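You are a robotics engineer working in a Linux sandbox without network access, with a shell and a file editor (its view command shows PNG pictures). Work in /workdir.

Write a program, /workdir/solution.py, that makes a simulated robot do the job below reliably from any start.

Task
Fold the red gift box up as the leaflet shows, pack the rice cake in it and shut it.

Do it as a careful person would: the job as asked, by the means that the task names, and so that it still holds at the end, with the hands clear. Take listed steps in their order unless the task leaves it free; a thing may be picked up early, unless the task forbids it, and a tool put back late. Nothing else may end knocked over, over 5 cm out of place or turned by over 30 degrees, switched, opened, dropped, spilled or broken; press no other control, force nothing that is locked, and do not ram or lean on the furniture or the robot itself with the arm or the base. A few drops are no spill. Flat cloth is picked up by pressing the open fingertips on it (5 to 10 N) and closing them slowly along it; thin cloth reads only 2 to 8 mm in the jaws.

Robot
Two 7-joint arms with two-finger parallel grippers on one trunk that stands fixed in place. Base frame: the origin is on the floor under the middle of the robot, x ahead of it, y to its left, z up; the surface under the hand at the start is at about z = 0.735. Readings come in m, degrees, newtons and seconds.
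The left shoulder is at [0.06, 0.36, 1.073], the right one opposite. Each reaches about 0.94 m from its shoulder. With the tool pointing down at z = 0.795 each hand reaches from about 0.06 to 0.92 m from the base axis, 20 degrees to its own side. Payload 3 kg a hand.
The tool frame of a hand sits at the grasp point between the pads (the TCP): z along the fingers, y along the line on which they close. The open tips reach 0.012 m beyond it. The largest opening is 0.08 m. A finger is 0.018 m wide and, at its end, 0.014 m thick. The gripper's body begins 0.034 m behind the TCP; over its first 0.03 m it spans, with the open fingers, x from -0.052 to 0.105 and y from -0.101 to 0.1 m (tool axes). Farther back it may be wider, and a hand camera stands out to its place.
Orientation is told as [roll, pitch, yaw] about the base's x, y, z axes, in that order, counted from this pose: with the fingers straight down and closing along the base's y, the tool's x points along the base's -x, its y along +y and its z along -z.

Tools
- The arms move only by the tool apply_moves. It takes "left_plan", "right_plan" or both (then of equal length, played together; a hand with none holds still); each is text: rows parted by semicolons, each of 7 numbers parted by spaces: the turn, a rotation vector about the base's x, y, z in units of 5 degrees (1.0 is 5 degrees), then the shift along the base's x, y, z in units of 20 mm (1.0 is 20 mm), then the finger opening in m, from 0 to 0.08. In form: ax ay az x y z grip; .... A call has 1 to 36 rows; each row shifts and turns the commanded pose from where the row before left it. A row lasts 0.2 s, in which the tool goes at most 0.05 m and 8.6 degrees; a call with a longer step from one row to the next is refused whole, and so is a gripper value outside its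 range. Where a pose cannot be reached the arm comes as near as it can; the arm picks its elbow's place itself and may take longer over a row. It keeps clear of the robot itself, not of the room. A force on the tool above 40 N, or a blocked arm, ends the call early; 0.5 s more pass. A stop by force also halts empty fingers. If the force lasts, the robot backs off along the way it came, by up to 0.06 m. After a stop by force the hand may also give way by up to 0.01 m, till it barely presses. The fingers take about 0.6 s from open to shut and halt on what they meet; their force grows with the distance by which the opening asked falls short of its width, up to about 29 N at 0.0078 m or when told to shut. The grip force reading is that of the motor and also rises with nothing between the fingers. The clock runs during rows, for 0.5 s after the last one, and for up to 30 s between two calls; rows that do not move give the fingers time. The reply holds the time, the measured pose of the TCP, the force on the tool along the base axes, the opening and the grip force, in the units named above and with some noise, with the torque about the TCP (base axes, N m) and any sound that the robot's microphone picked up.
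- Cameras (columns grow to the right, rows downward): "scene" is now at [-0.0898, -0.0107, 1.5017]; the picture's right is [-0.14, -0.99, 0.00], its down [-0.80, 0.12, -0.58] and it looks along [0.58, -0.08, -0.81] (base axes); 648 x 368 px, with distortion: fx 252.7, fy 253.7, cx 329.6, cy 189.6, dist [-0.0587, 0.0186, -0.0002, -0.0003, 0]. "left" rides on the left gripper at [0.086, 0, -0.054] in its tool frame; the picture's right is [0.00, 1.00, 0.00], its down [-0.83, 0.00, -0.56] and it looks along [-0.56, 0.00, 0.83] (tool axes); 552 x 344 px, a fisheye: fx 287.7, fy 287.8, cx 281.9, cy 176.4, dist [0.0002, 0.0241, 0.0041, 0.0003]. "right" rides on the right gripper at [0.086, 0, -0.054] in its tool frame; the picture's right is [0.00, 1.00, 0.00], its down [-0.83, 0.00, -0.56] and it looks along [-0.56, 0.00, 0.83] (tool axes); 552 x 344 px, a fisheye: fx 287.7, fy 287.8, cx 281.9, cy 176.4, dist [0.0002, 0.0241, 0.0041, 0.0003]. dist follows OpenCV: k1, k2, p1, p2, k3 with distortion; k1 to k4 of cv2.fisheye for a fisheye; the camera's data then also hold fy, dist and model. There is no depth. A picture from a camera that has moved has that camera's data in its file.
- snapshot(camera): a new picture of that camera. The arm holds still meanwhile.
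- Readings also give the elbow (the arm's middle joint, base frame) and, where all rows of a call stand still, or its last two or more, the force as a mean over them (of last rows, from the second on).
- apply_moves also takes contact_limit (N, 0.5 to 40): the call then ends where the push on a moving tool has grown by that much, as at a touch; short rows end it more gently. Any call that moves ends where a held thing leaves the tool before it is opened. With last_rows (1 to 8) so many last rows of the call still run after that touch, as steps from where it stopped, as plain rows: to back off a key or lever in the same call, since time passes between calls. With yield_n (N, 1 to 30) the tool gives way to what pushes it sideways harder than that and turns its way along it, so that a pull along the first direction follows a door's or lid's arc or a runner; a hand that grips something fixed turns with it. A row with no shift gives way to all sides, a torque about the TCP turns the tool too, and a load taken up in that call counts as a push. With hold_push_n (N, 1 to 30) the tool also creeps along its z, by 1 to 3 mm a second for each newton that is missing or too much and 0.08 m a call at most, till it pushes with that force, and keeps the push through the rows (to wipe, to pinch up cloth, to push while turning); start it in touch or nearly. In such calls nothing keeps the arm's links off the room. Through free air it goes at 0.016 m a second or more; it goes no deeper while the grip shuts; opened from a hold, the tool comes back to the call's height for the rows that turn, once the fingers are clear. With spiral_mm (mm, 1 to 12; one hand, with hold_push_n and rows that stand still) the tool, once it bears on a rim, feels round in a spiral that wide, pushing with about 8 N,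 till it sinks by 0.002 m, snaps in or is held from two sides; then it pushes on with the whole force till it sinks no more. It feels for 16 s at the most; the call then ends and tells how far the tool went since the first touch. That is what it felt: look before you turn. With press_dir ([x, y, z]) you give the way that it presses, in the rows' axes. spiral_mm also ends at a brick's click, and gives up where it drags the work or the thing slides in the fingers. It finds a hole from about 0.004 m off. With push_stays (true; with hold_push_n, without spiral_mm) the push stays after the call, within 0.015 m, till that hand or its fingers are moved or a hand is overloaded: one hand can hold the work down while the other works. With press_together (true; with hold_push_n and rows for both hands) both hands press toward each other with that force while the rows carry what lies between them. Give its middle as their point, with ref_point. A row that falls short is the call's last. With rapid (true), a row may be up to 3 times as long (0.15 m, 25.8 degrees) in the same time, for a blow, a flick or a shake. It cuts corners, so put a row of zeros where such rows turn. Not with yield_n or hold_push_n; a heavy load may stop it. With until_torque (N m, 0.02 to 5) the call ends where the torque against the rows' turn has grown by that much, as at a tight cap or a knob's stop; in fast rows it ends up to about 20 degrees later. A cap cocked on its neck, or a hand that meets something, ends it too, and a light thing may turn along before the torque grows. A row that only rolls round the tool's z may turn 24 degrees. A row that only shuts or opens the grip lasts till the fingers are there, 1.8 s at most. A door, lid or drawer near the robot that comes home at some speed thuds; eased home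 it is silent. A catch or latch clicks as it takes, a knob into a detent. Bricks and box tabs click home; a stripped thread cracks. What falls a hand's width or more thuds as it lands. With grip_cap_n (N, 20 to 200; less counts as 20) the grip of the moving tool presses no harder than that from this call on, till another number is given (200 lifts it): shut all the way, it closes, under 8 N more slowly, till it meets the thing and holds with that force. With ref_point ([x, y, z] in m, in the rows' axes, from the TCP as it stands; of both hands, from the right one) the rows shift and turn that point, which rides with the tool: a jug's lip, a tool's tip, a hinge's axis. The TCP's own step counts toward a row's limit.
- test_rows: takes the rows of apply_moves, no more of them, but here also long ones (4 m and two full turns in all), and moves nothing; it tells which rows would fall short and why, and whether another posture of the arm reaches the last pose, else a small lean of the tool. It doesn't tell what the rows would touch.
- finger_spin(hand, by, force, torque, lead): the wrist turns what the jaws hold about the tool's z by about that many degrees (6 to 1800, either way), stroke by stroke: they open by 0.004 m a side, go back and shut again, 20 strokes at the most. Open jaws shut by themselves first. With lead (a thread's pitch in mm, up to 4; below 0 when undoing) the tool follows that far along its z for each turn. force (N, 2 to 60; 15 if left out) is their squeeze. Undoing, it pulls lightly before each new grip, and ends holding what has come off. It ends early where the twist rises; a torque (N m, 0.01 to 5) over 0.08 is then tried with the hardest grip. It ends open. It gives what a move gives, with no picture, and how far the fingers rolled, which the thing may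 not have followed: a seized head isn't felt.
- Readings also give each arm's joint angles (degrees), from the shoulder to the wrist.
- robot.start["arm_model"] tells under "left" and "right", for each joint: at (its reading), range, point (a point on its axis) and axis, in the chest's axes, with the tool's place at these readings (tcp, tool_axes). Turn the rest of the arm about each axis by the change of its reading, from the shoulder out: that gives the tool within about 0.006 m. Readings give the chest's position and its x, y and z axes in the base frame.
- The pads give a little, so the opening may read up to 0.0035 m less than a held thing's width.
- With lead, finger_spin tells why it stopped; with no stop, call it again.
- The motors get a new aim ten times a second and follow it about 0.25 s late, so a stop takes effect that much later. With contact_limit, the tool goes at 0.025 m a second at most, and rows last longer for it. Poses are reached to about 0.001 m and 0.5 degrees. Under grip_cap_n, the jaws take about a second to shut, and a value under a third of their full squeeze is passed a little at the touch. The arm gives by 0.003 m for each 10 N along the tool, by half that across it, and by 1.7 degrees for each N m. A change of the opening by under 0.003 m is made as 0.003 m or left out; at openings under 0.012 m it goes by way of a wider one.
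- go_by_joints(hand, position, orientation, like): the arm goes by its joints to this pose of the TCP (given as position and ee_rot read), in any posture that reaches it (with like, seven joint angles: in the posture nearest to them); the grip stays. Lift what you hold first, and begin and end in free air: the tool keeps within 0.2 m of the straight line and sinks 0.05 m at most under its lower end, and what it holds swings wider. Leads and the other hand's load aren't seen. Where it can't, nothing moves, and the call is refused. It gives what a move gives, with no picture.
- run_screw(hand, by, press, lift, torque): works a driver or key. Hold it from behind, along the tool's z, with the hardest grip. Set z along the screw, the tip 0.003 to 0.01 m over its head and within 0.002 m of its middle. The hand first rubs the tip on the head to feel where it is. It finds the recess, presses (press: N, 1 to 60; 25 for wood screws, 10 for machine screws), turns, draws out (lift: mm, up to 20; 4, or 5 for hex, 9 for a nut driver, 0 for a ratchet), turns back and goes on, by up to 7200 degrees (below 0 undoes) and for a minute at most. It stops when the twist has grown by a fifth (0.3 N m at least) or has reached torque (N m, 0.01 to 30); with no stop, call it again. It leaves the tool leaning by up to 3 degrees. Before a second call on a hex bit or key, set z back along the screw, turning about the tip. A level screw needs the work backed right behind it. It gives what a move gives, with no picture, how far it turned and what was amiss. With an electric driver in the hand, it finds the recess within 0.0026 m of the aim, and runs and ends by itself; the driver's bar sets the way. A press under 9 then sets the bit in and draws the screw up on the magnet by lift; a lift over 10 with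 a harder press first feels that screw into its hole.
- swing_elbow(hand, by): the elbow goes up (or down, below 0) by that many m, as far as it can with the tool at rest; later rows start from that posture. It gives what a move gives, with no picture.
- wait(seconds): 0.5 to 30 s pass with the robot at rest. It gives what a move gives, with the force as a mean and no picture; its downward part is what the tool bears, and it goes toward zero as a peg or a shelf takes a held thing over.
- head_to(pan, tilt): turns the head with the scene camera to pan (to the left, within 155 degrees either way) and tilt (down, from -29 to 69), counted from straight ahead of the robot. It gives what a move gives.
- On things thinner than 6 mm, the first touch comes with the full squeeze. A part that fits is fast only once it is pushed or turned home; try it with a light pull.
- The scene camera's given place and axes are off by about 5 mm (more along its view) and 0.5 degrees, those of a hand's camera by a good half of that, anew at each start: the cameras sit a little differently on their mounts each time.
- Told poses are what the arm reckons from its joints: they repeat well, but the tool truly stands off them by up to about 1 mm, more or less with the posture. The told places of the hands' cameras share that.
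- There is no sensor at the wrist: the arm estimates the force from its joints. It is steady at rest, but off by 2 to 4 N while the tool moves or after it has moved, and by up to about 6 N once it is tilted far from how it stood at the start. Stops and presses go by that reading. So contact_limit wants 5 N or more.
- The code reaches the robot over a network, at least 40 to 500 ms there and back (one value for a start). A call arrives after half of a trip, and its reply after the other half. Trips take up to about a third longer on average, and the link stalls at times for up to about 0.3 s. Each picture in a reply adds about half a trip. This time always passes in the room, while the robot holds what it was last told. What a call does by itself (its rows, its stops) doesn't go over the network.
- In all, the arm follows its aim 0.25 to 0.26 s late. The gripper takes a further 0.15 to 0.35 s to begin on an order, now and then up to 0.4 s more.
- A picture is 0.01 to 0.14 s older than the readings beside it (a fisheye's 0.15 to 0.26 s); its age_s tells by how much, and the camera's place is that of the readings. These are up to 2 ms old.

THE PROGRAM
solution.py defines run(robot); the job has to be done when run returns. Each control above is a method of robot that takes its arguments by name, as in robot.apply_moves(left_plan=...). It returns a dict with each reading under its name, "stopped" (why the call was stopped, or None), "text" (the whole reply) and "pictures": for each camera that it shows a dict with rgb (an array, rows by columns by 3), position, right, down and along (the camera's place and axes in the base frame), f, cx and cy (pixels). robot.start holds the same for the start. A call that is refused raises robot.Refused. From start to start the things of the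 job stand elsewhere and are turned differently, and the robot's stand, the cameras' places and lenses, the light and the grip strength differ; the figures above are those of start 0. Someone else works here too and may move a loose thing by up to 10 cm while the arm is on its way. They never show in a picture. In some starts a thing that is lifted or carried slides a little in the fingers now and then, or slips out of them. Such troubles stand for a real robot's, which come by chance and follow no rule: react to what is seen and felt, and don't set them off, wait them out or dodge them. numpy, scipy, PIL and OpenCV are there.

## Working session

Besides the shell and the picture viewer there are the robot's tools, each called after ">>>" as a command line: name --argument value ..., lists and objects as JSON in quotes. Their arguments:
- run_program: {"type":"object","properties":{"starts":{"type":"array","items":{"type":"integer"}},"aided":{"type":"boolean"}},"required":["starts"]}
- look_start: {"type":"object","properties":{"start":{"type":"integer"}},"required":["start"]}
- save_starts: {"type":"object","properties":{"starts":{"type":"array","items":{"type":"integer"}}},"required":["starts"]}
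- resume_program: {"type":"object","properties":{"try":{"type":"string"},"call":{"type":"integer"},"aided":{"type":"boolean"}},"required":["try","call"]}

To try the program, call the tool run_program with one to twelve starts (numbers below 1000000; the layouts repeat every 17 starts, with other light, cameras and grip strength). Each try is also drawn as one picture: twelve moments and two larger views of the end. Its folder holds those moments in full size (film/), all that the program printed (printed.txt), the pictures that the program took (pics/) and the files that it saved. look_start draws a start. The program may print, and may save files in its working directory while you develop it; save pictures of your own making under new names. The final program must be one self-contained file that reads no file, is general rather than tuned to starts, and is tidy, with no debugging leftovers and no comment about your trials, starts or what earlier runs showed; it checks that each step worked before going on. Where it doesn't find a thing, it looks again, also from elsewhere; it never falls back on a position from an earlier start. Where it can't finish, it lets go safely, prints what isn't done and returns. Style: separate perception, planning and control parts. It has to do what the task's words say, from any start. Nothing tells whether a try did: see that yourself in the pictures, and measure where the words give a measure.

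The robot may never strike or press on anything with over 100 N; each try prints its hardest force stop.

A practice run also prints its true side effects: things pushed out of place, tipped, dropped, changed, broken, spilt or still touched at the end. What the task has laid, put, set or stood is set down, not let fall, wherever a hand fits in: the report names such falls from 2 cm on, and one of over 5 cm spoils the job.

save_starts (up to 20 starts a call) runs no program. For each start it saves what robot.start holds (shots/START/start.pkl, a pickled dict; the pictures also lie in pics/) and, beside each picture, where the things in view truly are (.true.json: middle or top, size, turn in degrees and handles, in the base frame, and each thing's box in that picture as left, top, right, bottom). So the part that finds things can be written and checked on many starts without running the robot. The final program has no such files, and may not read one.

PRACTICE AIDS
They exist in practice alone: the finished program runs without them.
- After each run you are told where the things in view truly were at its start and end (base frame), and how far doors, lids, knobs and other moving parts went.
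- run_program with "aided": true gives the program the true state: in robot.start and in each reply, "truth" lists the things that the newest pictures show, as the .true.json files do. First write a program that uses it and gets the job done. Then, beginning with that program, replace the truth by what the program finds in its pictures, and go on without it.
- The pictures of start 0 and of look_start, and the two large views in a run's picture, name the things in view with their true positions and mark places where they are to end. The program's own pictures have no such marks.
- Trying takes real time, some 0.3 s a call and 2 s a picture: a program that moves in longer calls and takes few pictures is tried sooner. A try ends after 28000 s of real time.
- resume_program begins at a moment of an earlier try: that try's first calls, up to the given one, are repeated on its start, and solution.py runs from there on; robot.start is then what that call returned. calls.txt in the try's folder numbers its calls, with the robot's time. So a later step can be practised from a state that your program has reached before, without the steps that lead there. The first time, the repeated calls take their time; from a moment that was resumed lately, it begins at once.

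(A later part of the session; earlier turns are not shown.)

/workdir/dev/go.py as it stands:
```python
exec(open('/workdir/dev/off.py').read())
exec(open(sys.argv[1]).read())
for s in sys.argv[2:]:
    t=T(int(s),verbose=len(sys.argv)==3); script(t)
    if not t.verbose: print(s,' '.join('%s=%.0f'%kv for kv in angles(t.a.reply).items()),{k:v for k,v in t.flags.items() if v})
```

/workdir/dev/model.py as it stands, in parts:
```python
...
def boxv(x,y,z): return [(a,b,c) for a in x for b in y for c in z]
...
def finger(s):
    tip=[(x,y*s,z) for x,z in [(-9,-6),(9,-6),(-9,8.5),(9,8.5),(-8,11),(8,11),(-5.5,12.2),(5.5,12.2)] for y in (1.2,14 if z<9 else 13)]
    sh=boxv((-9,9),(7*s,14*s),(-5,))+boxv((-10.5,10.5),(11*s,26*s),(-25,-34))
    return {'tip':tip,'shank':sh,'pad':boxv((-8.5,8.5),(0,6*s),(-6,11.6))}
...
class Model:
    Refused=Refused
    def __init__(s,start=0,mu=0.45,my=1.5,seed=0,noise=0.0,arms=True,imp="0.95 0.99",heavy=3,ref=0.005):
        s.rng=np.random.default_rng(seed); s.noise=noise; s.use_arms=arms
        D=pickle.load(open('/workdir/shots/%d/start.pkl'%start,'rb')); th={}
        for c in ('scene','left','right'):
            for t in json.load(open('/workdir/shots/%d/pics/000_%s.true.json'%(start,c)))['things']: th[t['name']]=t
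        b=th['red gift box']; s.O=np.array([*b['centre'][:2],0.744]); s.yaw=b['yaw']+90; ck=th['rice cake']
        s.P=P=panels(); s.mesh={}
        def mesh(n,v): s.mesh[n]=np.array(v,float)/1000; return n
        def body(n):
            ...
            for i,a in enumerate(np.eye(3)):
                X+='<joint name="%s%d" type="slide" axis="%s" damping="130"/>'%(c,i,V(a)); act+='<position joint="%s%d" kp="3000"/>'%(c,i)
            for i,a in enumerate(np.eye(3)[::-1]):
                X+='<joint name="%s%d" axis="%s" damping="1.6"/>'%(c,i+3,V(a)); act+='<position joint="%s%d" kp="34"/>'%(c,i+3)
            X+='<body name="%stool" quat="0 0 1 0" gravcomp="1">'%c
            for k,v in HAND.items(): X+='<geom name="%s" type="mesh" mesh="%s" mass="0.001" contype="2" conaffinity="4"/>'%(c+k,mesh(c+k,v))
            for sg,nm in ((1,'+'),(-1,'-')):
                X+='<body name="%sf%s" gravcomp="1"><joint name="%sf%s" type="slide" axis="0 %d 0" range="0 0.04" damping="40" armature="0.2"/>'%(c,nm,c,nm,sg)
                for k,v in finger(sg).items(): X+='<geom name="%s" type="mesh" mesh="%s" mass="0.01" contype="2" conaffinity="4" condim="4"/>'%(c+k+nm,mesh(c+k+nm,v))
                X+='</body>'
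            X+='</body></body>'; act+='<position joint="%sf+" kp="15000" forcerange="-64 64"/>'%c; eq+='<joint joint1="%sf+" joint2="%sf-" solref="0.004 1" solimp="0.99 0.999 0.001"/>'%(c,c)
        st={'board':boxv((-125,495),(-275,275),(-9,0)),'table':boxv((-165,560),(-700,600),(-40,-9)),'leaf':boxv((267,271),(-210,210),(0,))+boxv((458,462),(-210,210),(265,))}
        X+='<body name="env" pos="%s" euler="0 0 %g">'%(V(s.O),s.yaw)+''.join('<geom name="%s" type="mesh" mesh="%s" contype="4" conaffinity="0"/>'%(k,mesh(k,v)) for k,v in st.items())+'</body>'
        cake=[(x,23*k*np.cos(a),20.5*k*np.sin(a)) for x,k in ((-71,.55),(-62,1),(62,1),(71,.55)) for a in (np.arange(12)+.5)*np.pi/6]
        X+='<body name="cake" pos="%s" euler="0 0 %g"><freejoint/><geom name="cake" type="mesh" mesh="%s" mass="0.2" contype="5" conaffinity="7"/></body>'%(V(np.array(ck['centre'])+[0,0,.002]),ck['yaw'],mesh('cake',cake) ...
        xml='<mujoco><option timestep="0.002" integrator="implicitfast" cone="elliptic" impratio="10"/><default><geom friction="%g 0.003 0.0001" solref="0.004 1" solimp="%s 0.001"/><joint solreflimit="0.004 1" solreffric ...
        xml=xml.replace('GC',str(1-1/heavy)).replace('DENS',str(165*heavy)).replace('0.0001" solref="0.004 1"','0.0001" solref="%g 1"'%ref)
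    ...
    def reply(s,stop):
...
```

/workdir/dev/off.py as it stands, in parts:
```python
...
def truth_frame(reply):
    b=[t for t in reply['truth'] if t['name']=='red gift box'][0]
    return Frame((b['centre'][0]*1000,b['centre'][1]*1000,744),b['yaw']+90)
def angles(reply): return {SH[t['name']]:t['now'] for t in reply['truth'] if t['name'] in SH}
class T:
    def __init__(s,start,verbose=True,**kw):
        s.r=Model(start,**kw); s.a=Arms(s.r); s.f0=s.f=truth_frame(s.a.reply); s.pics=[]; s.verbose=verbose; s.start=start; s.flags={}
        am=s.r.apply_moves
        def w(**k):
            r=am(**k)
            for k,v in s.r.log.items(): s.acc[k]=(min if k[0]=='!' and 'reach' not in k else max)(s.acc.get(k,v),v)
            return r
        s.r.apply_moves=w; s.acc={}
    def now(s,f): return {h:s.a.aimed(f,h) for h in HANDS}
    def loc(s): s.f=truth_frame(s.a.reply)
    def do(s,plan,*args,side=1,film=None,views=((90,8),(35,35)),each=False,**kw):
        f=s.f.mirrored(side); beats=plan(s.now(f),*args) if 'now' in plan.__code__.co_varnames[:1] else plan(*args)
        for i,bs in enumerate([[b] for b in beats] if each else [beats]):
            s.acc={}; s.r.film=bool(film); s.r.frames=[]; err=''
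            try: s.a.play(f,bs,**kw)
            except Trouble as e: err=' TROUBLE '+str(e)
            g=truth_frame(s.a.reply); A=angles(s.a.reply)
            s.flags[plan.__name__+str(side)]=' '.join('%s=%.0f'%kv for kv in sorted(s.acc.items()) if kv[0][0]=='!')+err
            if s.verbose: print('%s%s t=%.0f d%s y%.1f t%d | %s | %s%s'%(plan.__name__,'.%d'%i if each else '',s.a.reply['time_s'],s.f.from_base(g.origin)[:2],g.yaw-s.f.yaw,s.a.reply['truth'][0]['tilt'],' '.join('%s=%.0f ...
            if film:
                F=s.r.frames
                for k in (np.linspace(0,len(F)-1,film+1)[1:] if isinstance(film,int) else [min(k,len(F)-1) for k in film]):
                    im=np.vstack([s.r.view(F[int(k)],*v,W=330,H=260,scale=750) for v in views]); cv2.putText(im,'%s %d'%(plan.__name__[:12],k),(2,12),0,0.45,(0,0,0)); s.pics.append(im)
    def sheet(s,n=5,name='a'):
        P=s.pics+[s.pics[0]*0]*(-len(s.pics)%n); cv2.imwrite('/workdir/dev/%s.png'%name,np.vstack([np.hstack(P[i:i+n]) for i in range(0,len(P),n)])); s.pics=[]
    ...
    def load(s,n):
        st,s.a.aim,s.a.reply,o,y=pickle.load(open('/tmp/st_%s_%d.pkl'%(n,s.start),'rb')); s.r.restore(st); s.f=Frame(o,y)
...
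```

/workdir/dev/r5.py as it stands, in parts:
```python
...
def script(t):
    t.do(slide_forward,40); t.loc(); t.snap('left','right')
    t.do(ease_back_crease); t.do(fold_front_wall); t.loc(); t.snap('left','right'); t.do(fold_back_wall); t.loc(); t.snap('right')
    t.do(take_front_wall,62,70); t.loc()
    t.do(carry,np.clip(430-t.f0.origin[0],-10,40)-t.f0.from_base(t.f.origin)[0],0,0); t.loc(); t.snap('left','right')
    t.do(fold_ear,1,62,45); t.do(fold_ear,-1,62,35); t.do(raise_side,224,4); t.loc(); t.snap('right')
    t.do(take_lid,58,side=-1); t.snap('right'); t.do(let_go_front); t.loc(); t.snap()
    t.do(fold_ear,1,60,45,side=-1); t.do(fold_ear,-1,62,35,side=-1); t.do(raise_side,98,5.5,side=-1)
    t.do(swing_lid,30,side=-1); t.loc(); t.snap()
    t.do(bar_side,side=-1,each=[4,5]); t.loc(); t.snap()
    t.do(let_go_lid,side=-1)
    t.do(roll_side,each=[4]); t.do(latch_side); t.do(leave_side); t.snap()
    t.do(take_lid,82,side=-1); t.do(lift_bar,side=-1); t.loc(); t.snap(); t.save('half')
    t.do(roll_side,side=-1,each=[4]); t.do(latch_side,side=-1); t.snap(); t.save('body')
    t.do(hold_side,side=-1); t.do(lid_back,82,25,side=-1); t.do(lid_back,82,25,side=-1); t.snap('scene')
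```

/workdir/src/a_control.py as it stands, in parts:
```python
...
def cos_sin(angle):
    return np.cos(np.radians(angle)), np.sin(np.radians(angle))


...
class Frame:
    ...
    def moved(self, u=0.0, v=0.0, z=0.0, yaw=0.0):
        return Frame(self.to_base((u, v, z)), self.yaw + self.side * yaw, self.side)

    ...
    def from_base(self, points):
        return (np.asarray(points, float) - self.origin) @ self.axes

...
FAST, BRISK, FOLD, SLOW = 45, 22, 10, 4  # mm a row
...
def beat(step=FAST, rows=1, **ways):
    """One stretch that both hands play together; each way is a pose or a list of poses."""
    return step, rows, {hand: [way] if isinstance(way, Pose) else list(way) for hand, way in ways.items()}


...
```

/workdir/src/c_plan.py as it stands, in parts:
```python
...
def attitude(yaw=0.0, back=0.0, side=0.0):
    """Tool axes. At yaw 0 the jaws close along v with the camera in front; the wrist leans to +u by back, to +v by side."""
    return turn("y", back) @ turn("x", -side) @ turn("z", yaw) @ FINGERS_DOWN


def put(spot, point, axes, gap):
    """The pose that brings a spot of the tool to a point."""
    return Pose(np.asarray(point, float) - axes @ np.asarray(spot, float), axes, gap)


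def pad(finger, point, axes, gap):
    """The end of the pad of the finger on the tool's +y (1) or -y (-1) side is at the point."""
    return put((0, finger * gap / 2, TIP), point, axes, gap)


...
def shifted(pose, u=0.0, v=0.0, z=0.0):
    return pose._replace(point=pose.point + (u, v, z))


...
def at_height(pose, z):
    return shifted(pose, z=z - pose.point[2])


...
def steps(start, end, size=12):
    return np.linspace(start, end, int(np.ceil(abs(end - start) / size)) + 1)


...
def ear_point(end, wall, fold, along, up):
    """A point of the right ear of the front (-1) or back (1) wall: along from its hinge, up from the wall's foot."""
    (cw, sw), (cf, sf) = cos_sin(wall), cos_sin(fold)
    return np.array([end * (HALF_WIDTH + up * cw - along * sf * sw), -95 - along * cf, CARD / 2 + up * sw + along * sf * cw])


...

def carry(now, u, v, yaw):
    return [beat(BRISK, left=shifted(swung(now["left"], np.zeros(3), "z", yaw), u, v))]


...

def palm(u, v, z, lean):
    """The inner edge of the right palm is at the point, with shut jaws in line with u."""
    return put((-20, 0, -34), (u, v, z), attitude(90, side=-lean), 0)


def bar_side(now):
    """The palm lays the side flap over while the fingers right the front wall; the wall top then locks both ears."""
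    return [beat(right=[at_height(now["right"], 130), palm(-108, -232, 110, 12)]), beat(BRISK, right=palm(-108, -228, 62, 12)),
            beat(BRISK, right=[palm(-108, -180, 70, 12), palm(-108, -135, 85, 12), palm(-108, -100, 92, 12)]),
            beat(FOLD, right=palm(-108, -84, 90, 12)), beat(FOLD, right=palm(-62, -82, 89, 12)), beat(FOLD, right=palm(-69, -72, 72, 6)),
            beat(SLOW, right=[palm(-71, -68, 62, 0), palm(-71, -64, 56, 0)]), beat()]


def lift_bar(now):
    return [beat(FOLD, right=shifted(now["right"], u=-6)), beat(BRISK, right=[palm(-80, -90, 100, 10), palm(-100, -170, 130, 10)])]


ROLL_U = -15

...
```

```bash
cd /workdir
python3 - <<'E'
s=open('dev/model.py').read()
s=s.replace("sh=boxv((-9,9),(7*s,14*s),(-5,))+boxv((-10.5,10.5),(11*s,26*s),(-25,-34))","sh=boxv((-9,9),(7*s,14*s),(-3.5,))+boxv((-10.5,10.5),(11*s,24.5*s),(-21,))+boxv((-10.5,10.5),(11*s,25.5*s),(-34,))")
s=s.replace("heavy=3,ref=0.005)","heavy=3,ref=0.005,muf=float(__import__('os').environ.get('MUF',1.0)))")
s=s.replace("""mass="0.01" contype="2" conaffinity="4" condim="4"/>'%(c+k+nm,mesh(c+k+nm,v))""","""mass="0.01" contype="2" conaffinity="4" condim="4" friction="%g 0.003 0.0001"/>'%(c+k+nm,mesh(c+k+nm,v),muf)""")
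open('dev/model.py','w').write(s)
s=open('dev/off.py').read()
s=s.replace("            if film:\n","            if film and s.r.frames:\n")
open('dev/off.py','w').write(s)
E
(MUF=0.7 python3 dev/go.py dev/r5.py 1 > /tmp/b.txt &); python3 dev/go.py dev/r5.py 1 | head -19 | cut -c1-330; sleep 2; grep bar_side /tmp/b.txt | cut -c1-330
```

```text
slide_forward t=6 d[-40.  -0.] y0.1 t0 |  | Ltip-/board=6 Ltip-/lw=2 Rtip+/board=6 Rtip+/rw=3
ease_back_crease t=17 d[3. 0.] y-0.6 t0 | B=18 | B/Rtip+=11 F/Ltip+=2 F/Ltip-=10 Rtip+/floor=13 Rtip-/rbe=9 Rtip-/ro=11
fold_front_wall t=23 d[6. 1.] y-1.7 t0 | F=63 B=18 | !arms=-3 F/Ltip-=9 Rtip+/floor=13 Rtip-/ro=14
fold_back_wall t=34 d[-10.  -1.] y-2.7 t0 | F=60 B=61 | Ltip+/li=12 Ltip-/li=9 Rshank+/T=3 Rshank-/T=5 Rtip+/T=3 Rtip+/floor=13 Rtip-/ro=12 floor/lbe=2 floor/rbe=2 lbe/lo=1 rbe/ro=1
take_front_wall t=38 d[ 0. -0.] y-0.1 t0 | F=62 B=61 | F/Ltip+=32 F/Ltip-=32 Ltip+/li=2 Ltip-/li=2
carry t=39 d[49.  0.] y0.0 t0 | F=62 B=60 | F/Ltip+=32 F/Ltip-=32
fold_ear t=45 d[0. 1.] y0.4 t0 | F=62 B=60 rbe=61 | F/Ltip+=33 F/Ltip-=34 Rblack/rw=1 Rbody/rw=3 Rtip-/rbe=9
fold_ear t=51 d[0. 1.] y0.1 t0 | F=62 B=61 rfe=71 rbe=58 | !arms=8 F/Ltip+=33 F/Ltip-=32 Rtip-/rfe=9
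raise_side t=58 d[-0.  1.] y-0.0 t0 | F=62 B=60 rfe=71 rbe=62 ro=43 rt=3 | F/Ltip+=32 F/Ltip-=33 Rtip-/ri=4 rbe/ro=2 rfe/ro=1
take_lid t=63 d[ 0. -0.] y0.0 t0 | F=62 B=58 rfe=68 rbe=59 ro=42 rt=3 | F/Ltip+=32 F/Ltip-=32 Lid/Rtip+=26 Lid/Rtip-=26 Rtip+/rw=6 Rtip-/rw=6
let_go_front t=66 d[ 0. -0.] y0.0 t1 | F=61 B=59 rfe=68 rbe=59 ro=42 rt=3 | F/Ltip+=32 F/Ltip-=32 Lid/Rtip+=26 Lid/Rtip-=26 Rtip+/rw=6 Rtip-/rw=6
fold_ear t=71 d[-4. -4.] y1.2 t4 | F=60 B=59 lbe=68 lw=-3 rfe=68 rbe=58 ro=42 rt=3 | Lblack/lw=4 Lbody/lw=4 Lid/Rtip+=32 Lid/Rtip-=32 Ltip+/lbe=9 Rtip+/rw=7 Rtip-/rw=8
fold_ear t=78 d[-2. -2.] y0.6 t2 | F=62 B=58 lfe=62 lbe=65 lw=-3 rfe=68 rbe=58 ro=42 rt=3 | Lid/Rtip+=29 Lid/Rtip-=31 Ltip+/lfe=5 Rtip+/rw=9 Rtip-/rw=5
raise_side t=84 d[-1. -1.] y0.3 t1 | F=59 B=59 lfe=63 lbe=68 lw=-3 lo=43 rfe=68 rbe=58 ro=42 rt=3 | Lid/Rtip+=30 Lid/Rtip-=30 Ltip+/li=3 Rtip+/rw=8 Rtip-/rw=6 lbe/lo=1 lfe/lo=2
swing_lid t=87 d[-8. -0.] y-0.0 t1 | F=60 B=79 Lid=8 lfe=61 lbe=72 lw=-3 lo=39 rfe=68 rbe=67 ro=32 rt=3 | Lid/Rtip+=30 Lid/Rtip-=30 Rtip+/rw=6 Rtip-/rw=6 lbe/lo=1 rbe/ro=2
bar_side.0 t=90 d[-0.  0.] y0.0 t1 | F=60 B=80 Lid=7 lfe=60 lbe=72 lw=-3 lo=39 rfe=68 rbe=69 ro=33 rt=3 | Lid/Rtip+=30 Lid/Rtip-=30 Rtip+/rw=2 Rtip-/rw=2 lbe/lo=1 rbe/ro=2
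bar_side.1 t=91 d[0. 0.] y0.0 t1 | F=60 B=80 Lid=7 lfe=60 lbe=73 lw=-3 lo=39 rfe=68 rbe=69 ro=34 rt=3 | Lid/Rtip+=30 Lid/Rtip-=30 Rtip+/rw=2 Rtip-/rw=2 lbe/lo=0 rbe/ro=1
bar_side.2 t=93 d[-0. -0.] y0.2 t1 | F=59 B=80 Lid=7 lfe=85 lbe=88 lw=-3 lo=84 lt=8 li=5 rfe=68 rbe=70 ro=34 rt=3 | Lbody/li=2 Lid/Rtip+=30 Lid/Rtip-=30 Rtip+/rw=2 Rtip-/rw=2 lbe/lo=1 lfe/lo=1 rbe/ro=1
bar_side.3 t=94 d[-0. -1.] y0.4 t1 | F=59 B=80 Lid=7 lfe=90 lbe=90 lw=-3 lo=91 lt=11 li=7 rfe=68 rbe=70 ro=34 rt=3 | Lbody/li=3 Lid/Rtip+=30 Lid/Rtip-=30 Rtip+/rw=2 Rtip-/rw=2 lbe/lo=1 lfe/lo=1 rbe/ro=1
bar_side.0 t=90 d[-0.  0.] y0.0 t1 | F=60 B=80 Lid=7 lfe=61 lbe=73 lo=39 rfe=68 rbe=70 ro=34 | Lid/Rtip+=30 Lid/Rtip-=30 Rtip+/rw=2 Rtip-/rw=2 lbe/lo=1 rbe/ro=2
bar_side.1 t=91 d[0. 0.] y0.0 t1 | F=60 B=80 Lid=7 lfe=61 lbe=73 lo=39 rfe=68 rbe=70 ro=35 | Lid/Rtip+=30 Lid/Rtip-=30 Rtip+/rw=2 Rtip-/rw=2 lbe/lo=0 rbe/ro=1
bar_side.2 t=93 d[-0. -0.] y0.2 t1 | F=59 B=80 Lid=7 lfe=86 lbe=88 lo=84 lt=7 li=5 rfe=68 rbe=71 ro=35 | Lbody/li=2 Lid/Rtip+=30 Lid/Rtip-=30 Rtip+/rw=2 Rtip-/rw=2 lbe/lo=1 lfe/lo=1 rbe/ro=1
bar_side.3 t=94 d[-0. -1.] y0.4 t1 | F=59 B=80 Lid=7 lfe=90 lbe=90 lo=91 lt=11 li=7 rfe=68 rbe=71 ro=35 | Lbody/li=3 Lid/Rtip+=30 Lid/Rtip-=30 Rtip+/rw=2 Rtip-/rw=2 lbe/lo=1 lfe/lo=1 rbe/ro=1
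bar_side.4 t=96 d[ 5. -2.] y-0.1 t0 | F=83 B=84 Lid=4 lfe=90 lbe=90 lo=91 lt=13 li=9 rfe=70 rbe=72 ro=28 | F/Lshank+=8 F/Ltip+=3 Lbody/li=5 Lid/Rtip+=31 Lid/Rtip-=30 Rtip+/rw=6 Rtip-/rw=6 lbe/lo=2 lfe/lo=2 rbe/ro=3 rfe/ro=2
bar_side.5 t=97 d[ 6. -2.] y0.1 t0 | F=84 B=85 Lid=3 lfe=90 lbe=90 lo=91 lt=42 li=11 rfe=71 rbe=72 ro=27 | F/Lshank+=12 Lbody/li=6 Lid/Rtip+=31 Lid/Rtip-=29 Rtip+/rw=5 Rtip-/rw=2 lbe/lo=2 lfe/lo=2 rbe/ro=2 rfe/ro=3
bar_side.6 t=99 d[ 6. -2.] y0.2 t0 | F=85 B=85 Lid=3 lfe=90 lbe=90 lo=91 lt=87 li=3 rfe=71 rbe=72 ro=25 | F/Lshank+=12 Lbody/li=9 Lbody/lt=8 Lid/Rtip+=31 Lid/Rtip-=29 Rtip+/rw=5 Rtip-/rw=4 lbe/lo=4 lfe/lo=4 rbe/ro=2 rfe/ro=5
bar_side.7 t=100 d[ 6. -2.] y0.2 t0 | F=85 B=85 Lid=3 lfe=90 lbe=90 lo=91 lt=87 li=3 rfe=71 rbe=72 ro=26 | F/Lshank+=3 Lbody/li=8 Lbody/lt=7 Lid/Rtip+=31 Lid/Rtip-=29 Rtip+/rw=5 Rtip-/rw=2 lbe/lo=2 lfe/lo=2 rbe/ro=2 rfe/ro=1
```

```bash
cd /workdir && sed -i "s/t.do(swing_lid,30,side=-1); t.loc(); t.snap()/t.do(swing_lid,30,side=-1); t.loc(); t.snap(); t.save('swung')/; s/t.do(let_go_front); t.loc(); t.snap()/t.do(let_go_front); t.loc(); t.snap(); t.save('lid')/; s/t.do(carry,\(.*\)t.snap('left','right')/t.do(carry,\1t.snap('left','right'); t.save('walls')/" dev/r5.py && python3 dev/go.py dev/r5.py 1 | tail -n +20 | head -4 | cut -c1-330; cat > dev/o1.py <<'E'
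exec(open('/workdir/dev/off.py').read())
t=T(1)
def fold_ear(end, wall, slant, back, side):
    def pusher(fold, along):
        return pad(-1, ear_point(end, wall, fold, along, np.interp(fold, (0, 90), (32, 24))) - (0, 0, 9), attitude(end * slant, back, side), 40)
    c, s = cos_sin(slant)
    start = shifted(pusher(0, 40), u=end * 12 * s, v=-12 * c)
    arc = [pusher(fold, np.interp(fold, (20, 70), (40, 30))) for fold in steps(0, 120, 15)]
    return [beat(right=at_height(start, 95)), beat(BRISK, right=start), beat(FOLD, right=arc), beat(),
            beat(BRISK, right=arc[::-1][:5] + [shifted(arc[3], u=end * 4, v=-4)]), beat(right=at_height(arc[3], 95))]
for a in ((45,0,0),(45,-10,0),(45,0,-12),(45,-10,-12),(60,-8,-8),(60,0,0)):
    t.load('lid'); print(a); t.do(fold_ear,1,59,*a,side=-1)
E
python3 dev/o1.py | cut -c1-260
```

```text
bar_side.4 t=96 d[ 5. -2.] y-0.1 t0 | F=83 B=84 Lid=4 lfe=90 lbe=90 lw=-3 lo=90 lt=13 li=9 rfe=69 rbe=71 ro=27 rt=3 | F/Lshank+=7 F/Ltip+=4 Lbody/li=5 Lid/Rtip+=31 Lid/Rtip-=30 Rtip+/rw=6 Rtip-/rw=6 lbe/lo=2 lfe/lo=2 rbe/ro=3 rfe/ro=2
bar_side.5 t=97 d[ 6. -2.] y0.1 t1 | F=83 B=84 Lid=3 lfe=90 lbe=90 lw=-3 lo=91 lt=36 li=11 rfe=69 rbe=71 ro=27 rt=3 | F/Lshank+=15 Lbody/li=6 Lid/Rtip+=31 Lid/Rtip-=29 Rtip+/rw=5 Rtip-/rw=4 lbe/lo=2 lfe/lo=2 rbe/ro=2 rfe/ro=1
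bar_side.6 t=99 d[ 6. -2.] y0.2 t0 | F=85 B=85 Lid=3 lfe=90 lbe=90 lw=-3 lo=91 lt=86 li=4 rfe=70 rbe=71 ro=25 rt=3 | F/Lshank+=20 Lbody/li=8 Lbody/lt=9 Lid/Rtip+=31 Lid/Rtip-=29 Rtip+/rw=5 Rtip-/rw=4 lbe/lo=2 lfe/lo=2 rbe/ro=3 rfe/ro=6
bar_side.7 t=100 d[ 6. -2.] y0.2 t0 | F=85 B=85 Lid=3 lfe=90 lbe=90 lw=-3 lo=91 lt=86 li=3 rfe=71 rbe=72 ro=25 rt=3 | F/Lshank+=3 Lbody/li=9 Lbody/lt=8 Lid/Rtip+=31 Lid/Rtip-=29 Rtip+/rw=5 Rtip-/rw=2 lbe/lo=2 lfe/lo=2 rbe/ro=2 rfe/ro=1
(45, 0, 0)
fold_ear t=71 d[-4. -4.] y1.1 t4 | F=60 B=59 lbe=68 lw=-4 rfe=68 rbe=58 ro=42 rt=3 | Lblack/lw=4 Lbody/lw=4 Lid/Rtip+=33 Lid/Rtip-=32 Ltip+/lbe=9 Rtip+/rw=7 Rtip-/rw=7
(45, -10, 0)
fold_ear t=71 d[-3. -3.] y0.9 t3 | F=60 B=59 lbe=71 rfe=68 rbe=58 ro=42 rt=3 | Lbody/lw=1 Lid/Rtip+=29 Lid/Rtip-=32 Ltip+/lbe=9 Rtip+/rw=7 Rtip-/rw=6
(45, 0, -12)
fold_ear t=71 d[-3. -3.] y0.8 t3 | F=60 B=59 lbe=67 rfe=68 rbe=58 ro=42 rt=3 | Lblack/lw=2 Lbody/lw=4 Lid/Rtip+=31 Lid/Rtip-=32 Ltip+/lbe=6 Rtip+/rw=8 Rtip-/rw=7
(45, -10, -12)
fold_ear t=71 d[-3. -3.] y0.8 t3 | F=60 B=59 lbe=69 rfe=68 rbe=58 ro=42 rt=3 | Lbody/lw=2 Lid/Rtip+=29 Lid/Rtip-=31 Ltip+/lbe=6 Rtip+/rw=6 Rtip-/rw=6
(60, -8, -8)
fold_ear t=71 d[-4. -3.] y1.1 t2 | F=60 B=58 lbe=66 lw=-3 rfe=68 rbe=58 ro=42 rt=3 | F/Lbody=1 Lbody/lw=7 Lid/Rtip+=30 Lid/Rtip-=32 Ltip+/lbe=6 Rtip+/rw=7 Rtip-/rw=6
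(60, 0, 0)
fold_ear t=71 d[-4. -3.] y1.0 t4 | F=60 B=59 lbe=66 lw=-14 rfe=68 rbe=58 ro=42 rt=3 | Lbody/lw=9 Lid/Rtip+=30 Lid/Rtip-=32 Ltip+/lbe=8 Rtip+/rw=6 Rtip-/rw=6
```

```bash
cd /workdir && cat >> dev/off.py <<'E'
    def mu(s,m):
        for i,n in enumerate(s.r.gn):
            if n[1:4] in('tip','pad','sha'): s.r.m.geom_friction[i,0]=m
    def sweep(s,state,fn,keys,errs=((0,0),(3,0),(-3,0),(0,3),(0,-3)),mus=(0.6,1.5),watch=''):
        out=[]
        for m in mus:
            line=[]
            for e in errs:
                s.load(state); s.mu(m); f0=s.f; s.f=s.f.moved(*e); v=s.verbose; s.verbose=False; s.tot={}; s.errs=''; fn(); s.verbose=v
                g=truth_frame(s.a.reply); A=angles(s.a.reply)
                big=max([(v,k) for k,v in s.tot.items() if k[0]!='!' and re.search(watch,k)] or [(0,'')])
                line.append('%s d%s t%d %s=%.0f%s'%(','.join('%.0f'%A[k] for k in keys.split()),f0.from_base(g.origin)[:2],s.a.reply['truth'][0]['tilt'],big[1],big[0],s.errs))
            print('  mu',m,' | '.join(line))
import re
E
python3 - <<'E'
s=open('/workdir/dev/off.py').read()
s=s.replace("            g=truth_frame(s.a.reply); A=angles(s.a.reply)\n            s.flags","            g=truth_frame(s.a.reply); A=angles(s.a.reply); s.errs+=' STOP'*bool(err); s.tot={k:max(s.tot.get(k,0),s.acc.get(k,0)) for k in {*s.tot,*s.acc}}\n            s.flags")
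s=s.replace("s.flags={}\n","s.flags={}; s.tot={}; s.errs=''\n")
open('/workdir/dev/off.py','w').write(s)
E
cat > dev/o1.py <<'E'
exec(open('/workdir/dev/off.py').read())
t=T(1,arms=False)
def fold_ear(end, wall, slant, back, side, k, up):
    def pusher(fold, along):
        return pad(-1, ear_point(end, wall, fold, along, np.interp(fold, (k, 90), up)) - (0, 0, 9), attitude(end * slant, back, side), 40)
    c, s = cos_sin(slant)
    start = shifted(pusher(0, 40), u=end * 12 * s, v=-12 * c)
    arc = [pusher(fold, np.interp(fold, (k, 90), (40, 32))) for fold in steps(0, 120, 15)]
    return [beat(right=at_height(start, 95)), beat(BRISK, right=start), beat(FOLD, right=arc), beat(),
            beat(BRISK, right=arc[::-1][:5] + [shifted(arc[3], u=end * 4, v=-4)]), beat(right=at_height(arc[3], 95))]
for a in eval(sys.argv[1]):
    print(a); t.sweep('lid',lambda:t.do(fold_ear,1,59,*a,side=-1),'lbe',watch='L[a-z+-]+/l|/Lb',mus=(1.3,))
E
python3 dev/o1.py "(45,0,0,20,(32,24)),(45,-10,0,45,(32,24)),(45,-10,0,45,(24,24))" > /tmp/b.txt & python3 dev/o1.py "(52,-14,0,45,(32,24)),(52,-14,-10,45,(32,24)),(45,-10,-10,45,(32,24))"; wait; cat /tmp/b.txt
```

```text
(52, -14, 0, 45, (32, 24))
  mu 1.3 70 d[-3. -3.] t1 Ltip+/lbe=7 | 70 d[-3. -3.] t1 Ltip+/lbe=8 | 69 d[-3. -3.] t1 Ltip+/lbe=6 | 68 d[-3. -2.] t1 Ltip+/lbe=7 | 71 d[-3. -3.] t1 Ltip+/lbe=8
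(52, -14, -10, 45, (32, 24))
  mu 1.3 69 d[-3. -2.] t2 Ltip+/lbe=5 | 70 d[-3. -2.] t2 Ltip+/lbe=6 | 67 d[-2. -2.] t2 Ltip+/lbe=5 | 66 d[-2. -2.] t2 Ltip+/lbe=6 | 71 d[-3. -3.] t2 Ltip+/lbe=6
(45, -10, -10, 45, (32, 24))
  mu 1.3 68 d[-2. -2.] t2 Ltip+/lbe=5 | 70 d[-2. -2.] t2 Ltip+/lbe=5 | 67 d[-2. -2.] t2 Ltip+/lbe=5 | 66 d[-2. -1.] t2 Ltip+/lbe=7 | 70 d[-2. -2.] t2 Ltip+/lbe=5
(45, 0, 0, 20, (32, 24))
  mu 1.3 68 d[-3. -3.] t3 Ltip+/lbe=9 | 70 d[-3. -3.] t3 Ltip+/lbe=9 | 66 d[-3. -2.] t3 Ltip+/lbe=23 | 65 d[-2. -2.] t3 Ltip+/lbe=17 | 71 d[-4. -3.] t4 Ltip+/lbe=10
(45, -10, 0, 45, (32, 24))
  mu 1.3 70 d[-3. -2.] t3 Ltip+/lbe=6 | 71 d[-2. -2.] t3 Ltip+/lbe=7 | 68 d[-3. -2.] t3 Ltip+/lbe=6 | 67 d[-2. -2.] t2 Ltip+/lbe=7 | 71 d[-3. -2.] t3 Ltip+/lbe=7
(45, -10, 0, 45, (24, 24))
  mu 1.3 70 d[-2. -2.] t3 Ltip+/lbe=5 | 71 d[-2. -2.] t2 Ltip+/lbe=6 | 68 d[-2. -2.] t2 Ltip+/lbe=7 | 67 d[-2. -2.] t2 Ltip+/lbe=8 | 71 d[-3. -3.] t3 Ltip+/lbe=6
```

```bash
cd /workdir && python3 - <<'E'
s=open('src/c_plan.py').read()
a=s.index('def fold_ear'); b=s.index('def carry')
s=s[:a]+'''def fold_ear(end, wall):
    """The pad of the outer finger meets the free edge of the front (-1) or back (1) ear aslant and sweeps it round."""
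    slant = 45 if end > 0 else 35
    axes = attitude(end * slant, back=-10 if end > 0 else 0, side=-6)

    def pusher(fold):
        along, up = np.interp(fold, (45, 90), (40, 32)), np.interp(fold, (45, 90), (30, 24))
        return pad(-1, ear_point(end, wall, fold, along, up) - (0, 0, 9), axes, 40)
    c, s = cos_sin(slant)
    start = shifted(pusher(0), u=end * 12 * s, v=-12 * c)
    arc = [pusher(fold) for fold in steps(0, 120, 15)]
    return [beat(right=at_height(start, 95)), beat(BRISK, right=start), beat(FOLD, right=arc), beat(),
            beat(BRISK, right=arc[::-1][:5] + [shifted(arc[3], u=end * 4, v=-4)]), beat(right=at_height(arc[3], 95))]


'''+s[b:]
a=s.index('def palm'); b=s.index('ROLL_U')
s=s[:a]+'''def palm(u, v, z, lean):
    """The inner edge of the right palm is at the point. The shut jaws lean so that their sloping back meets the front wall upright."""
    return put((-20, 0, -34), (u, v, z), attitude(90, back=-18, side=-lean), 0)


def bar_side(now):
    """The palm lays the side flap over while the fingers right the front wall; the wall top then locks both ears."""
    return [beat(right=[at_height(now["right"], 130), palm(-116, -232, 100, 8)]), beat(BRISK, right=palm(-116, -228, 52, 8)),
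            beat(BRISK, right=[palm(-116, -180, 54, 8), palm(-116, -135, 66, 8), palm(-116, -100, 72, 8)]),
            beat(FOLD, right=palm(-116, -84, 72, 8)), beat(FOLD, right=palm(-72, -82, 76, 8)), beat(FOLD, right=palm(-75, -72, 64, 4)),
            beat(SLOW, right=[palm(-76, -68, 54, 0), palm(-76, -64, 46, 0)]), beat()]


def lift_bar(now):
    return [beat(FOLD, right=shifted(now["right"], u=-6, z=6)), beat(BRISK, right=[palm(-88, -90, 90, 8), palm(-100, -170, 130, 8)])]


'''+s[b:]
open('src/c_plan.py','w').write(s)
E
cat > dev/o1.py <<'E'
exec(open('/workdir/dev/off.py').read())
t=T(1); t.load('swung'); t.mu(1.5)
V=((0,10),(90,5))
t.do(bar_side,side=-1,each=True,film=1,views=V); t.loc(); t.do(let_go_lid,side=-1,film=1,views=V); t.do(roll_side); t.do(latch_side,film=1,views=V); t.sheet(5)
E
python3 dev/o1.py | cut -c1-300
```

```text
bar_side.0 t=90 d[-0.  0.] y0.0 t1 | F=60 B=80 Lid=7 lfe=60 lbe=73 lw=-3 lo=39 rfe=68 rbe=69 ro=33 rt=3 | Lid/Rtip+=30 Lid/Rtip-=30 Rtip+/rw=2 Rtip-/rw=2 lbe/lo=1 rbe/ro=2
bar_side.1 t=91 d[0. 0.] y0.0 t1 | F=60 B=80 Lid=7 lfe=60 lbe=73 lw=-3 lo=39 rfe=68 rbe=69 ro=34 rt=3 | Lid/Rtip+=30 Lid/Rtip-=30 Rtip+/rw=2 Rtip-/rw=2 lbe/lo=0 rbe/ro=1
bar_side.2 t=93 d[-0. -1.] y0.6 t1 | F=59 B=80 Lid=6 lfe=85 lbe=87 lw=-3 lo=83 lt=8 li=5 rfe=68 rbe=70 ro=34 rt=3 | Lbody/li=11 Lid/Rtip+=30 Lid/Rtip-=30 Rtip+/rw=7 Rtip-/rw=4 lbe/lo=1 lfe/lo=1 rbe/ro=2
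bar_side.3 t=95 d[-0. -1.] y0.7 t1 | F=59 B=81 Lid=6 lfe=89 lbe=89 lw=-3 lo=90 lt=10 li=7 rfe=68 rbe=70 ro=34 rt=3 | Lbody/li=2 Lid/Rtip+=29 Lid/Rtip-=30 Rtip+/rw=5 Rtip-/rw=2 lbe/lo=1 lfe/lo=1 rbe/ro=1
bar_side.4 t=96 d[ 5. -2.] y-0.1 t0 | F=83 B=84 Lid=4 lfe=90 lbe=90 lw=-3 lo=90 lt=13 li=9 rfe=70 rbe=71 ro=28 rt=3 | F/Lshank+=9 F/Ltip+=6 Lbody/li=3 Lid/Rtip+=31 Lid/Rtip-=30 Rtip+/rw=6 Rtip-/rw=5 lbe/lo=2 lfe/lo=2 rbe/ro=3 rfe/ro=3
bar_side.5 t=98 d[ 6. -2.] y0.1 t0 | F=83 B=84 Lid=3 lfe=90 lbe=90 lw=-3 lo=91 lt=36 li=11 rfe=70 rbe=72 ro=28 rt=3 | F/Lshank+=9 F/Ltip+=3 Lbody/li=6 Lid/Rtip+=31 Lid/Rtip-=29 Rtip+/rw=5 Rtip-/rw=2 lbe/lo=2 lfe/lo=3 rbe/ro=3 rfe/ro=2
bar_side.6 t=99 d[ 6. -2.] y0.1 t0 | F=80 B=85 Lid=3 lfe=90 lbe=90 lw=-3 lo=91 lt=78 li=8 rfe=69 rbe=73 ro=29 rt=3 | F/Lbody=4 F/Lshank+=7 Lbody/li=6 Lbody/lt=6 Lid/Rtip+=31 Lid/Rtip-=29 Rtip+/rw=5 Rtip-/rw=4 lbe/lo=2 lfe/lo=2 lfe/lt=2 rbe/ro=3 rfe/ro=1
bar_side.7 t=100 d[ 6. -2.] y0.1 t0 | F=80 B=85 Lid=3 lfe=90 lbe=90 lw=-3 lo=90 lt=78 li=8 rfe=69 rbe=74 ro=29 rt=3 | F/Lbody=4 Lbody/li=4 Lbody/lt=5 Lid/Rtip+=31 Lid/Rtip-=29 Rtip+/rw=5 Rtip-/rw=2 lbe/lo=1 lfe/lo=2 lfe/lt=2 rbe/ro=2
let_go_lid t=102 d[ 0. -0.] y-0.0 t0 | F=80 B=80 lfe=89 lbe=90 lw=-3 lo=90 lt=78 li=9 rfe=70 rbe=70 ro=35 rt=3 | F/Lbody=5 Lbody/li=4 Lbody/lt=5 Lid/Rtip+=31 Lid/Rtip-=29 Rtip+/rw=2 Rtip-/rw=2 lbe/lo=1 lbe/lt=2 lfe/lo=1 lfe/lt=2 rbe/ro=2 rfe/ro=1
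roll_side t=110 d[ 2. -0.] y-0.1 t0 | F=77 B=72 lfe=89 lbe=89 lw=-3 lo=89 lt=78 li=10 rfe=89 rbe=89 ro=89 rt=90 ri=52 | !arms=-25 F/Lbody=7 Lbody/li=4 Lbody/lt=5 Rshank+/ri=4 Rtip+/ri=5 lbe/lo=1 lbe/lt=3 lfe/lo=1 lfe/lt=2 rbe/ro=4 rbe/rt=2 rfe/ri=3 rfe/ro=3 rfe/rt=17
latch_side t=113 d[ 3. -1.] y-0.2 t0 | F=77 B=70 lfe=89 lbe=88 lw=-3 lo=88 lt=78 li=10 rfe=89 rbe=89 ro=90 rt=90 ri=91 | !arms=-24 F/Lbody=5 Lbody/li=4 Lbody/lt=3 Rbody/rt=6 Rtip+/ri=4 Rtip-/ro=8 lbe/lo=1 lfe/lo=1 lfe/lt=1 rbe/ro=1 rfe/ri=7 rfe/ro=3 rfe/rt=36
```

View /workdir/dev/a.png

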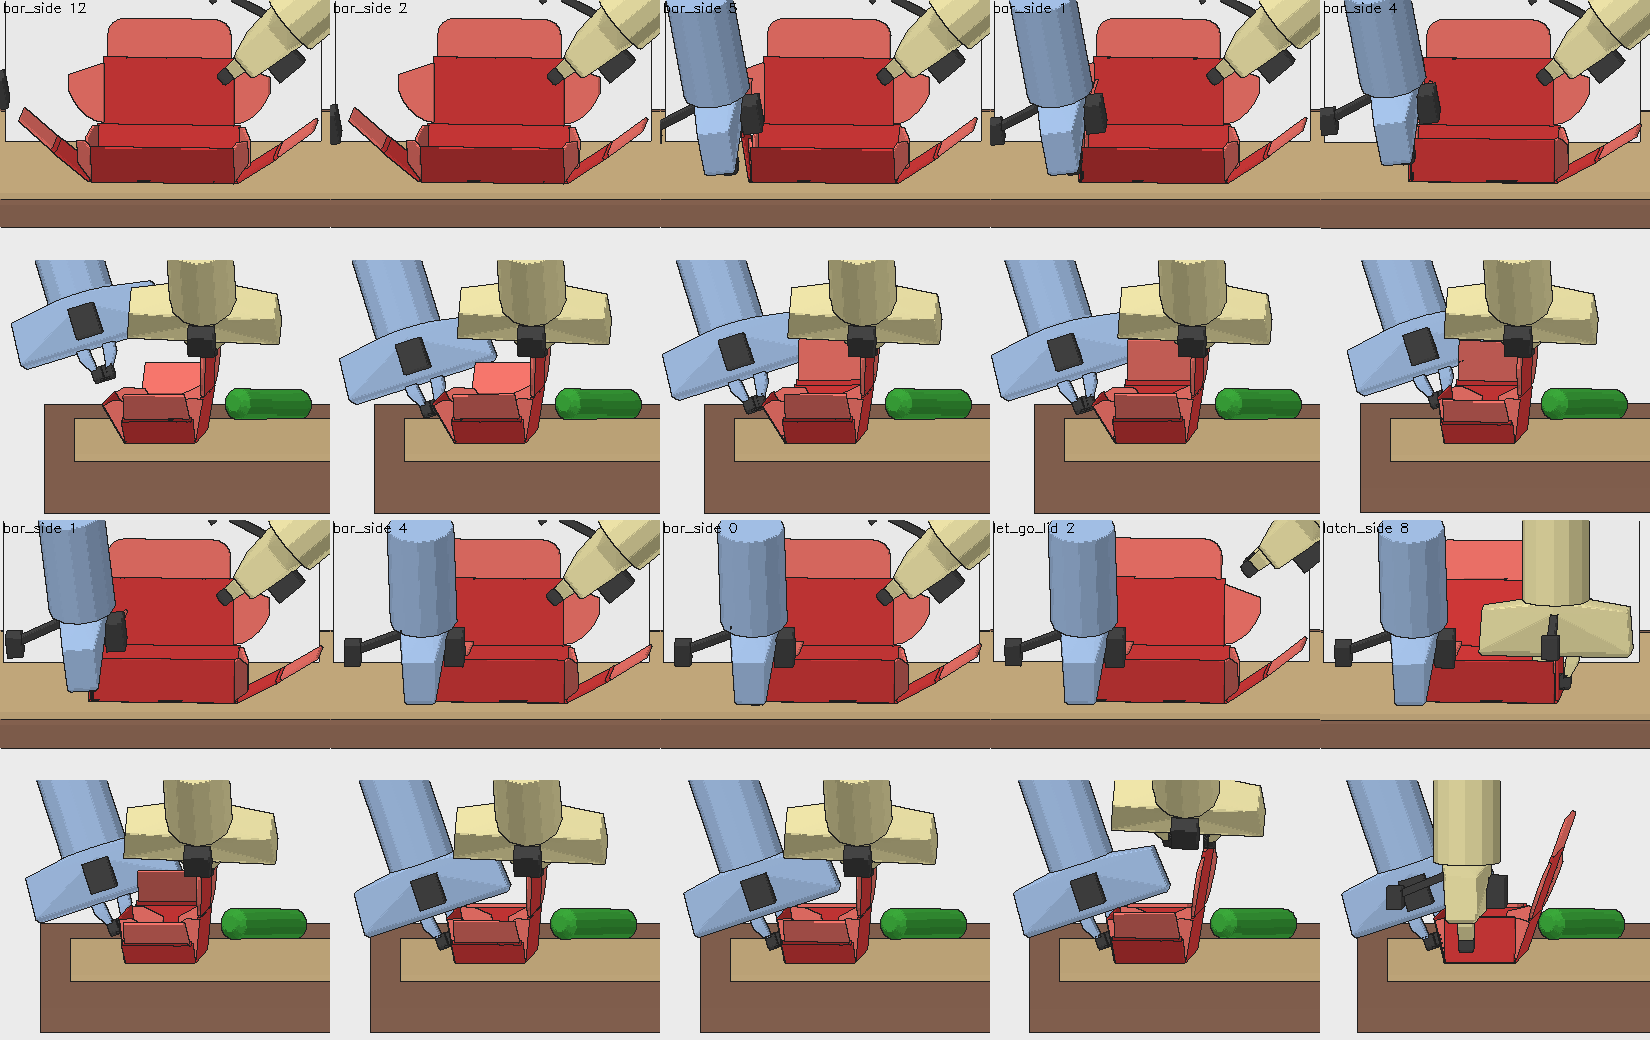

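```bash
cd /workdir && python3 - <<'E'
s=open('src/c_plan.py').read()
a=s.index('def palm'); b=s.index('ROLL_U')
s=s[:a]+'''def palm(u, v, z, lean=8, back=-16):
    """The inner edge of the right palm, where it meets the back of the rear finger, is at the point."""
    return put((-20, -25, -34), (u, v, z), attitude(90, back=back, side=-lean), 0)


def bar_side(now):
    """The palm lays the side flap over while the fingers right the front wall; the wall top then locks both ears.

    The hand leans toward the robot until it is down, or the wall's edge would jam on the finger's sloping back.
    """
    return [beat(right=[at_height(now["right"], 130), palm(-92, -232, 110)]), beat(BRISK, right=palm(-92, -228, 56)),
            beat(BRISK, right=[palm(-92, -180, 60), palm(-92, -135, 73), palm(-92, -100, 80)]),
            beat(FOLD, right=palm(-92, -84, 80)), beat(FOLD, right=palm(-46, -82, 83)), beat(FOLD, right=palm(-47, -74, 71, 5)),
            beat(SLOW, right=[palm(-46, -70, 66, 2, -8), palm(-45, -68, 62, 0, 0), palm(-45, -64, 56, 0, 0)]), beat()]


def lift_bar(now):
    return [beat(FOLD, right=shifted(now["right"], u=-12, z=3)), beat(BRISK, right=[palm(-64, -90, 100, 8, 0), palm(-75, -170, 130, 8, 0)])]


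'''+s[b:]
open('src/c_plan.py','w').write(s)
E
cat > dev/o1.py <<'E'
exec(open('/workdir/dev/off.py').read())
t=T(1,arms=False)
def f():
    t.do(bar_side,side=-1); t.loc(); t.do(let_go_lid,side=-1); t.do(roll_side); t.do(latch_side)
if sys.argv[1]=='0.7':
    t.load('swung'); t.mu(1.5); t.do(bar_side,side=-1,each=True)
t.sweep('swung',f,'F B lt ri',mus=[float(sys.argv[1])],watch='^F/L|^L(body|black)')
E
python3 dev/o1.py 2.0 > /tmp/b.txt & python3 dev/o1.py 0.7 | tail -5 | cut -c1-300; wait; cat /tmp/b.txt
```

```text
bar_side.4 t=96 d[ 5. -2.] y0.0 t0 | F=84 B=84 Lid=4 lfe=90 lbe=90 lw=-3 lo=90 lt=13 li=9 rfe=71 rbe=71 ro=26 rt=3 | F/Lshank+=10 F/Ltip+=6 Lbody/li=4 Lid/Rtip+=31 Lid/Rtip-=30 Rtip+/rw=6 Rtip-/rw=5 lbe/lo=1 lfe/lo=1 rbe/ro=4 rfe/ro=3
bar_side.5 t=97 d[ 6. -2.] y0.3 t0 | F=85 B=85 Lid=3 lfe=90 lbe=90 lw=-3 lo=91 lt=30 li=11 rfe=71 rbe=71 ro=25 rt=3 | F/Lshank+=12 F/Ltip+=2 Lbody/li=6 Lid/Rtip+=31 Lid/Rtip-=29 Rtip+/rw=5 Rtip-/rw=2 lbe/lo=2 lfe/lo=3 rbe/ro=2 rfe/ro=3
bar_side.6 t=99 d[ 7. -2.] y0.3 t0 | F=85 B=86 Lid=3 lfe=90 lbe=90 lw=-3 lo=91 lt=85 li=4 rfe=71 rbe=72 ro=25 rt=3 | F/Lshank+=10 Lbody/li=8 Lbody/lt=9 Lid/Rtip+=31 Lid/Rtip-=29 Rtip+/rw=5 Rtip-/rw=2 lbe/lo=2 lfe/lo=3 rbe/ro=3 rfe/ro=3
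bar_side.7 t=100 d[ 7. -3.] y0.3 t0 | F=85 B=86 lfe=90 lbe=90 lw=-3 lo=91 lt=86 li=3 rfe=71 rbe=72 ro=25 rt=3 | F/Lshank+=4 Lbody/li=9 Lbody/lt=9 Lid/Rtip+=31 Lid/Rtip-=29 Rtip+/rw=5 Rtip-/rw=2 lbe/lo=1 lfe/lo=2 rbe/ro=3 rfe/ro=1
  mu 0.7 82,78,87,91 d[ 9. -2.] t0 Lbody/lt=11 | 84,78,87,91 d[11. -2.] t0 Lbody/lt=11 | 81,78,87,91 d[ 8. -2.] t0 Lbody/lt=12 | 59,92,42,1 d[-50. -49.] t25 Lbody/li=30 STOP STOP STOP | 83,78,87,91 d[10. -2.] t0 Lbody/lt=12
  mu 2.0 60,60,2,-0 d[ 16. 169.] t4 Lbody/li=2 STOP | 60,61,2,0 d[ 16. 173.] t5 Lbody/li=2 STOP | 59,40,2,40 d[-45.  14.] t1 Lbody/li=1 STOP | 59,38,2,45 d[-44.  17.] t2 Lbody/li=1 STOP | 60,61,2,0 d[ 20. 173.] t6 Lbody/li=1 STOP
```

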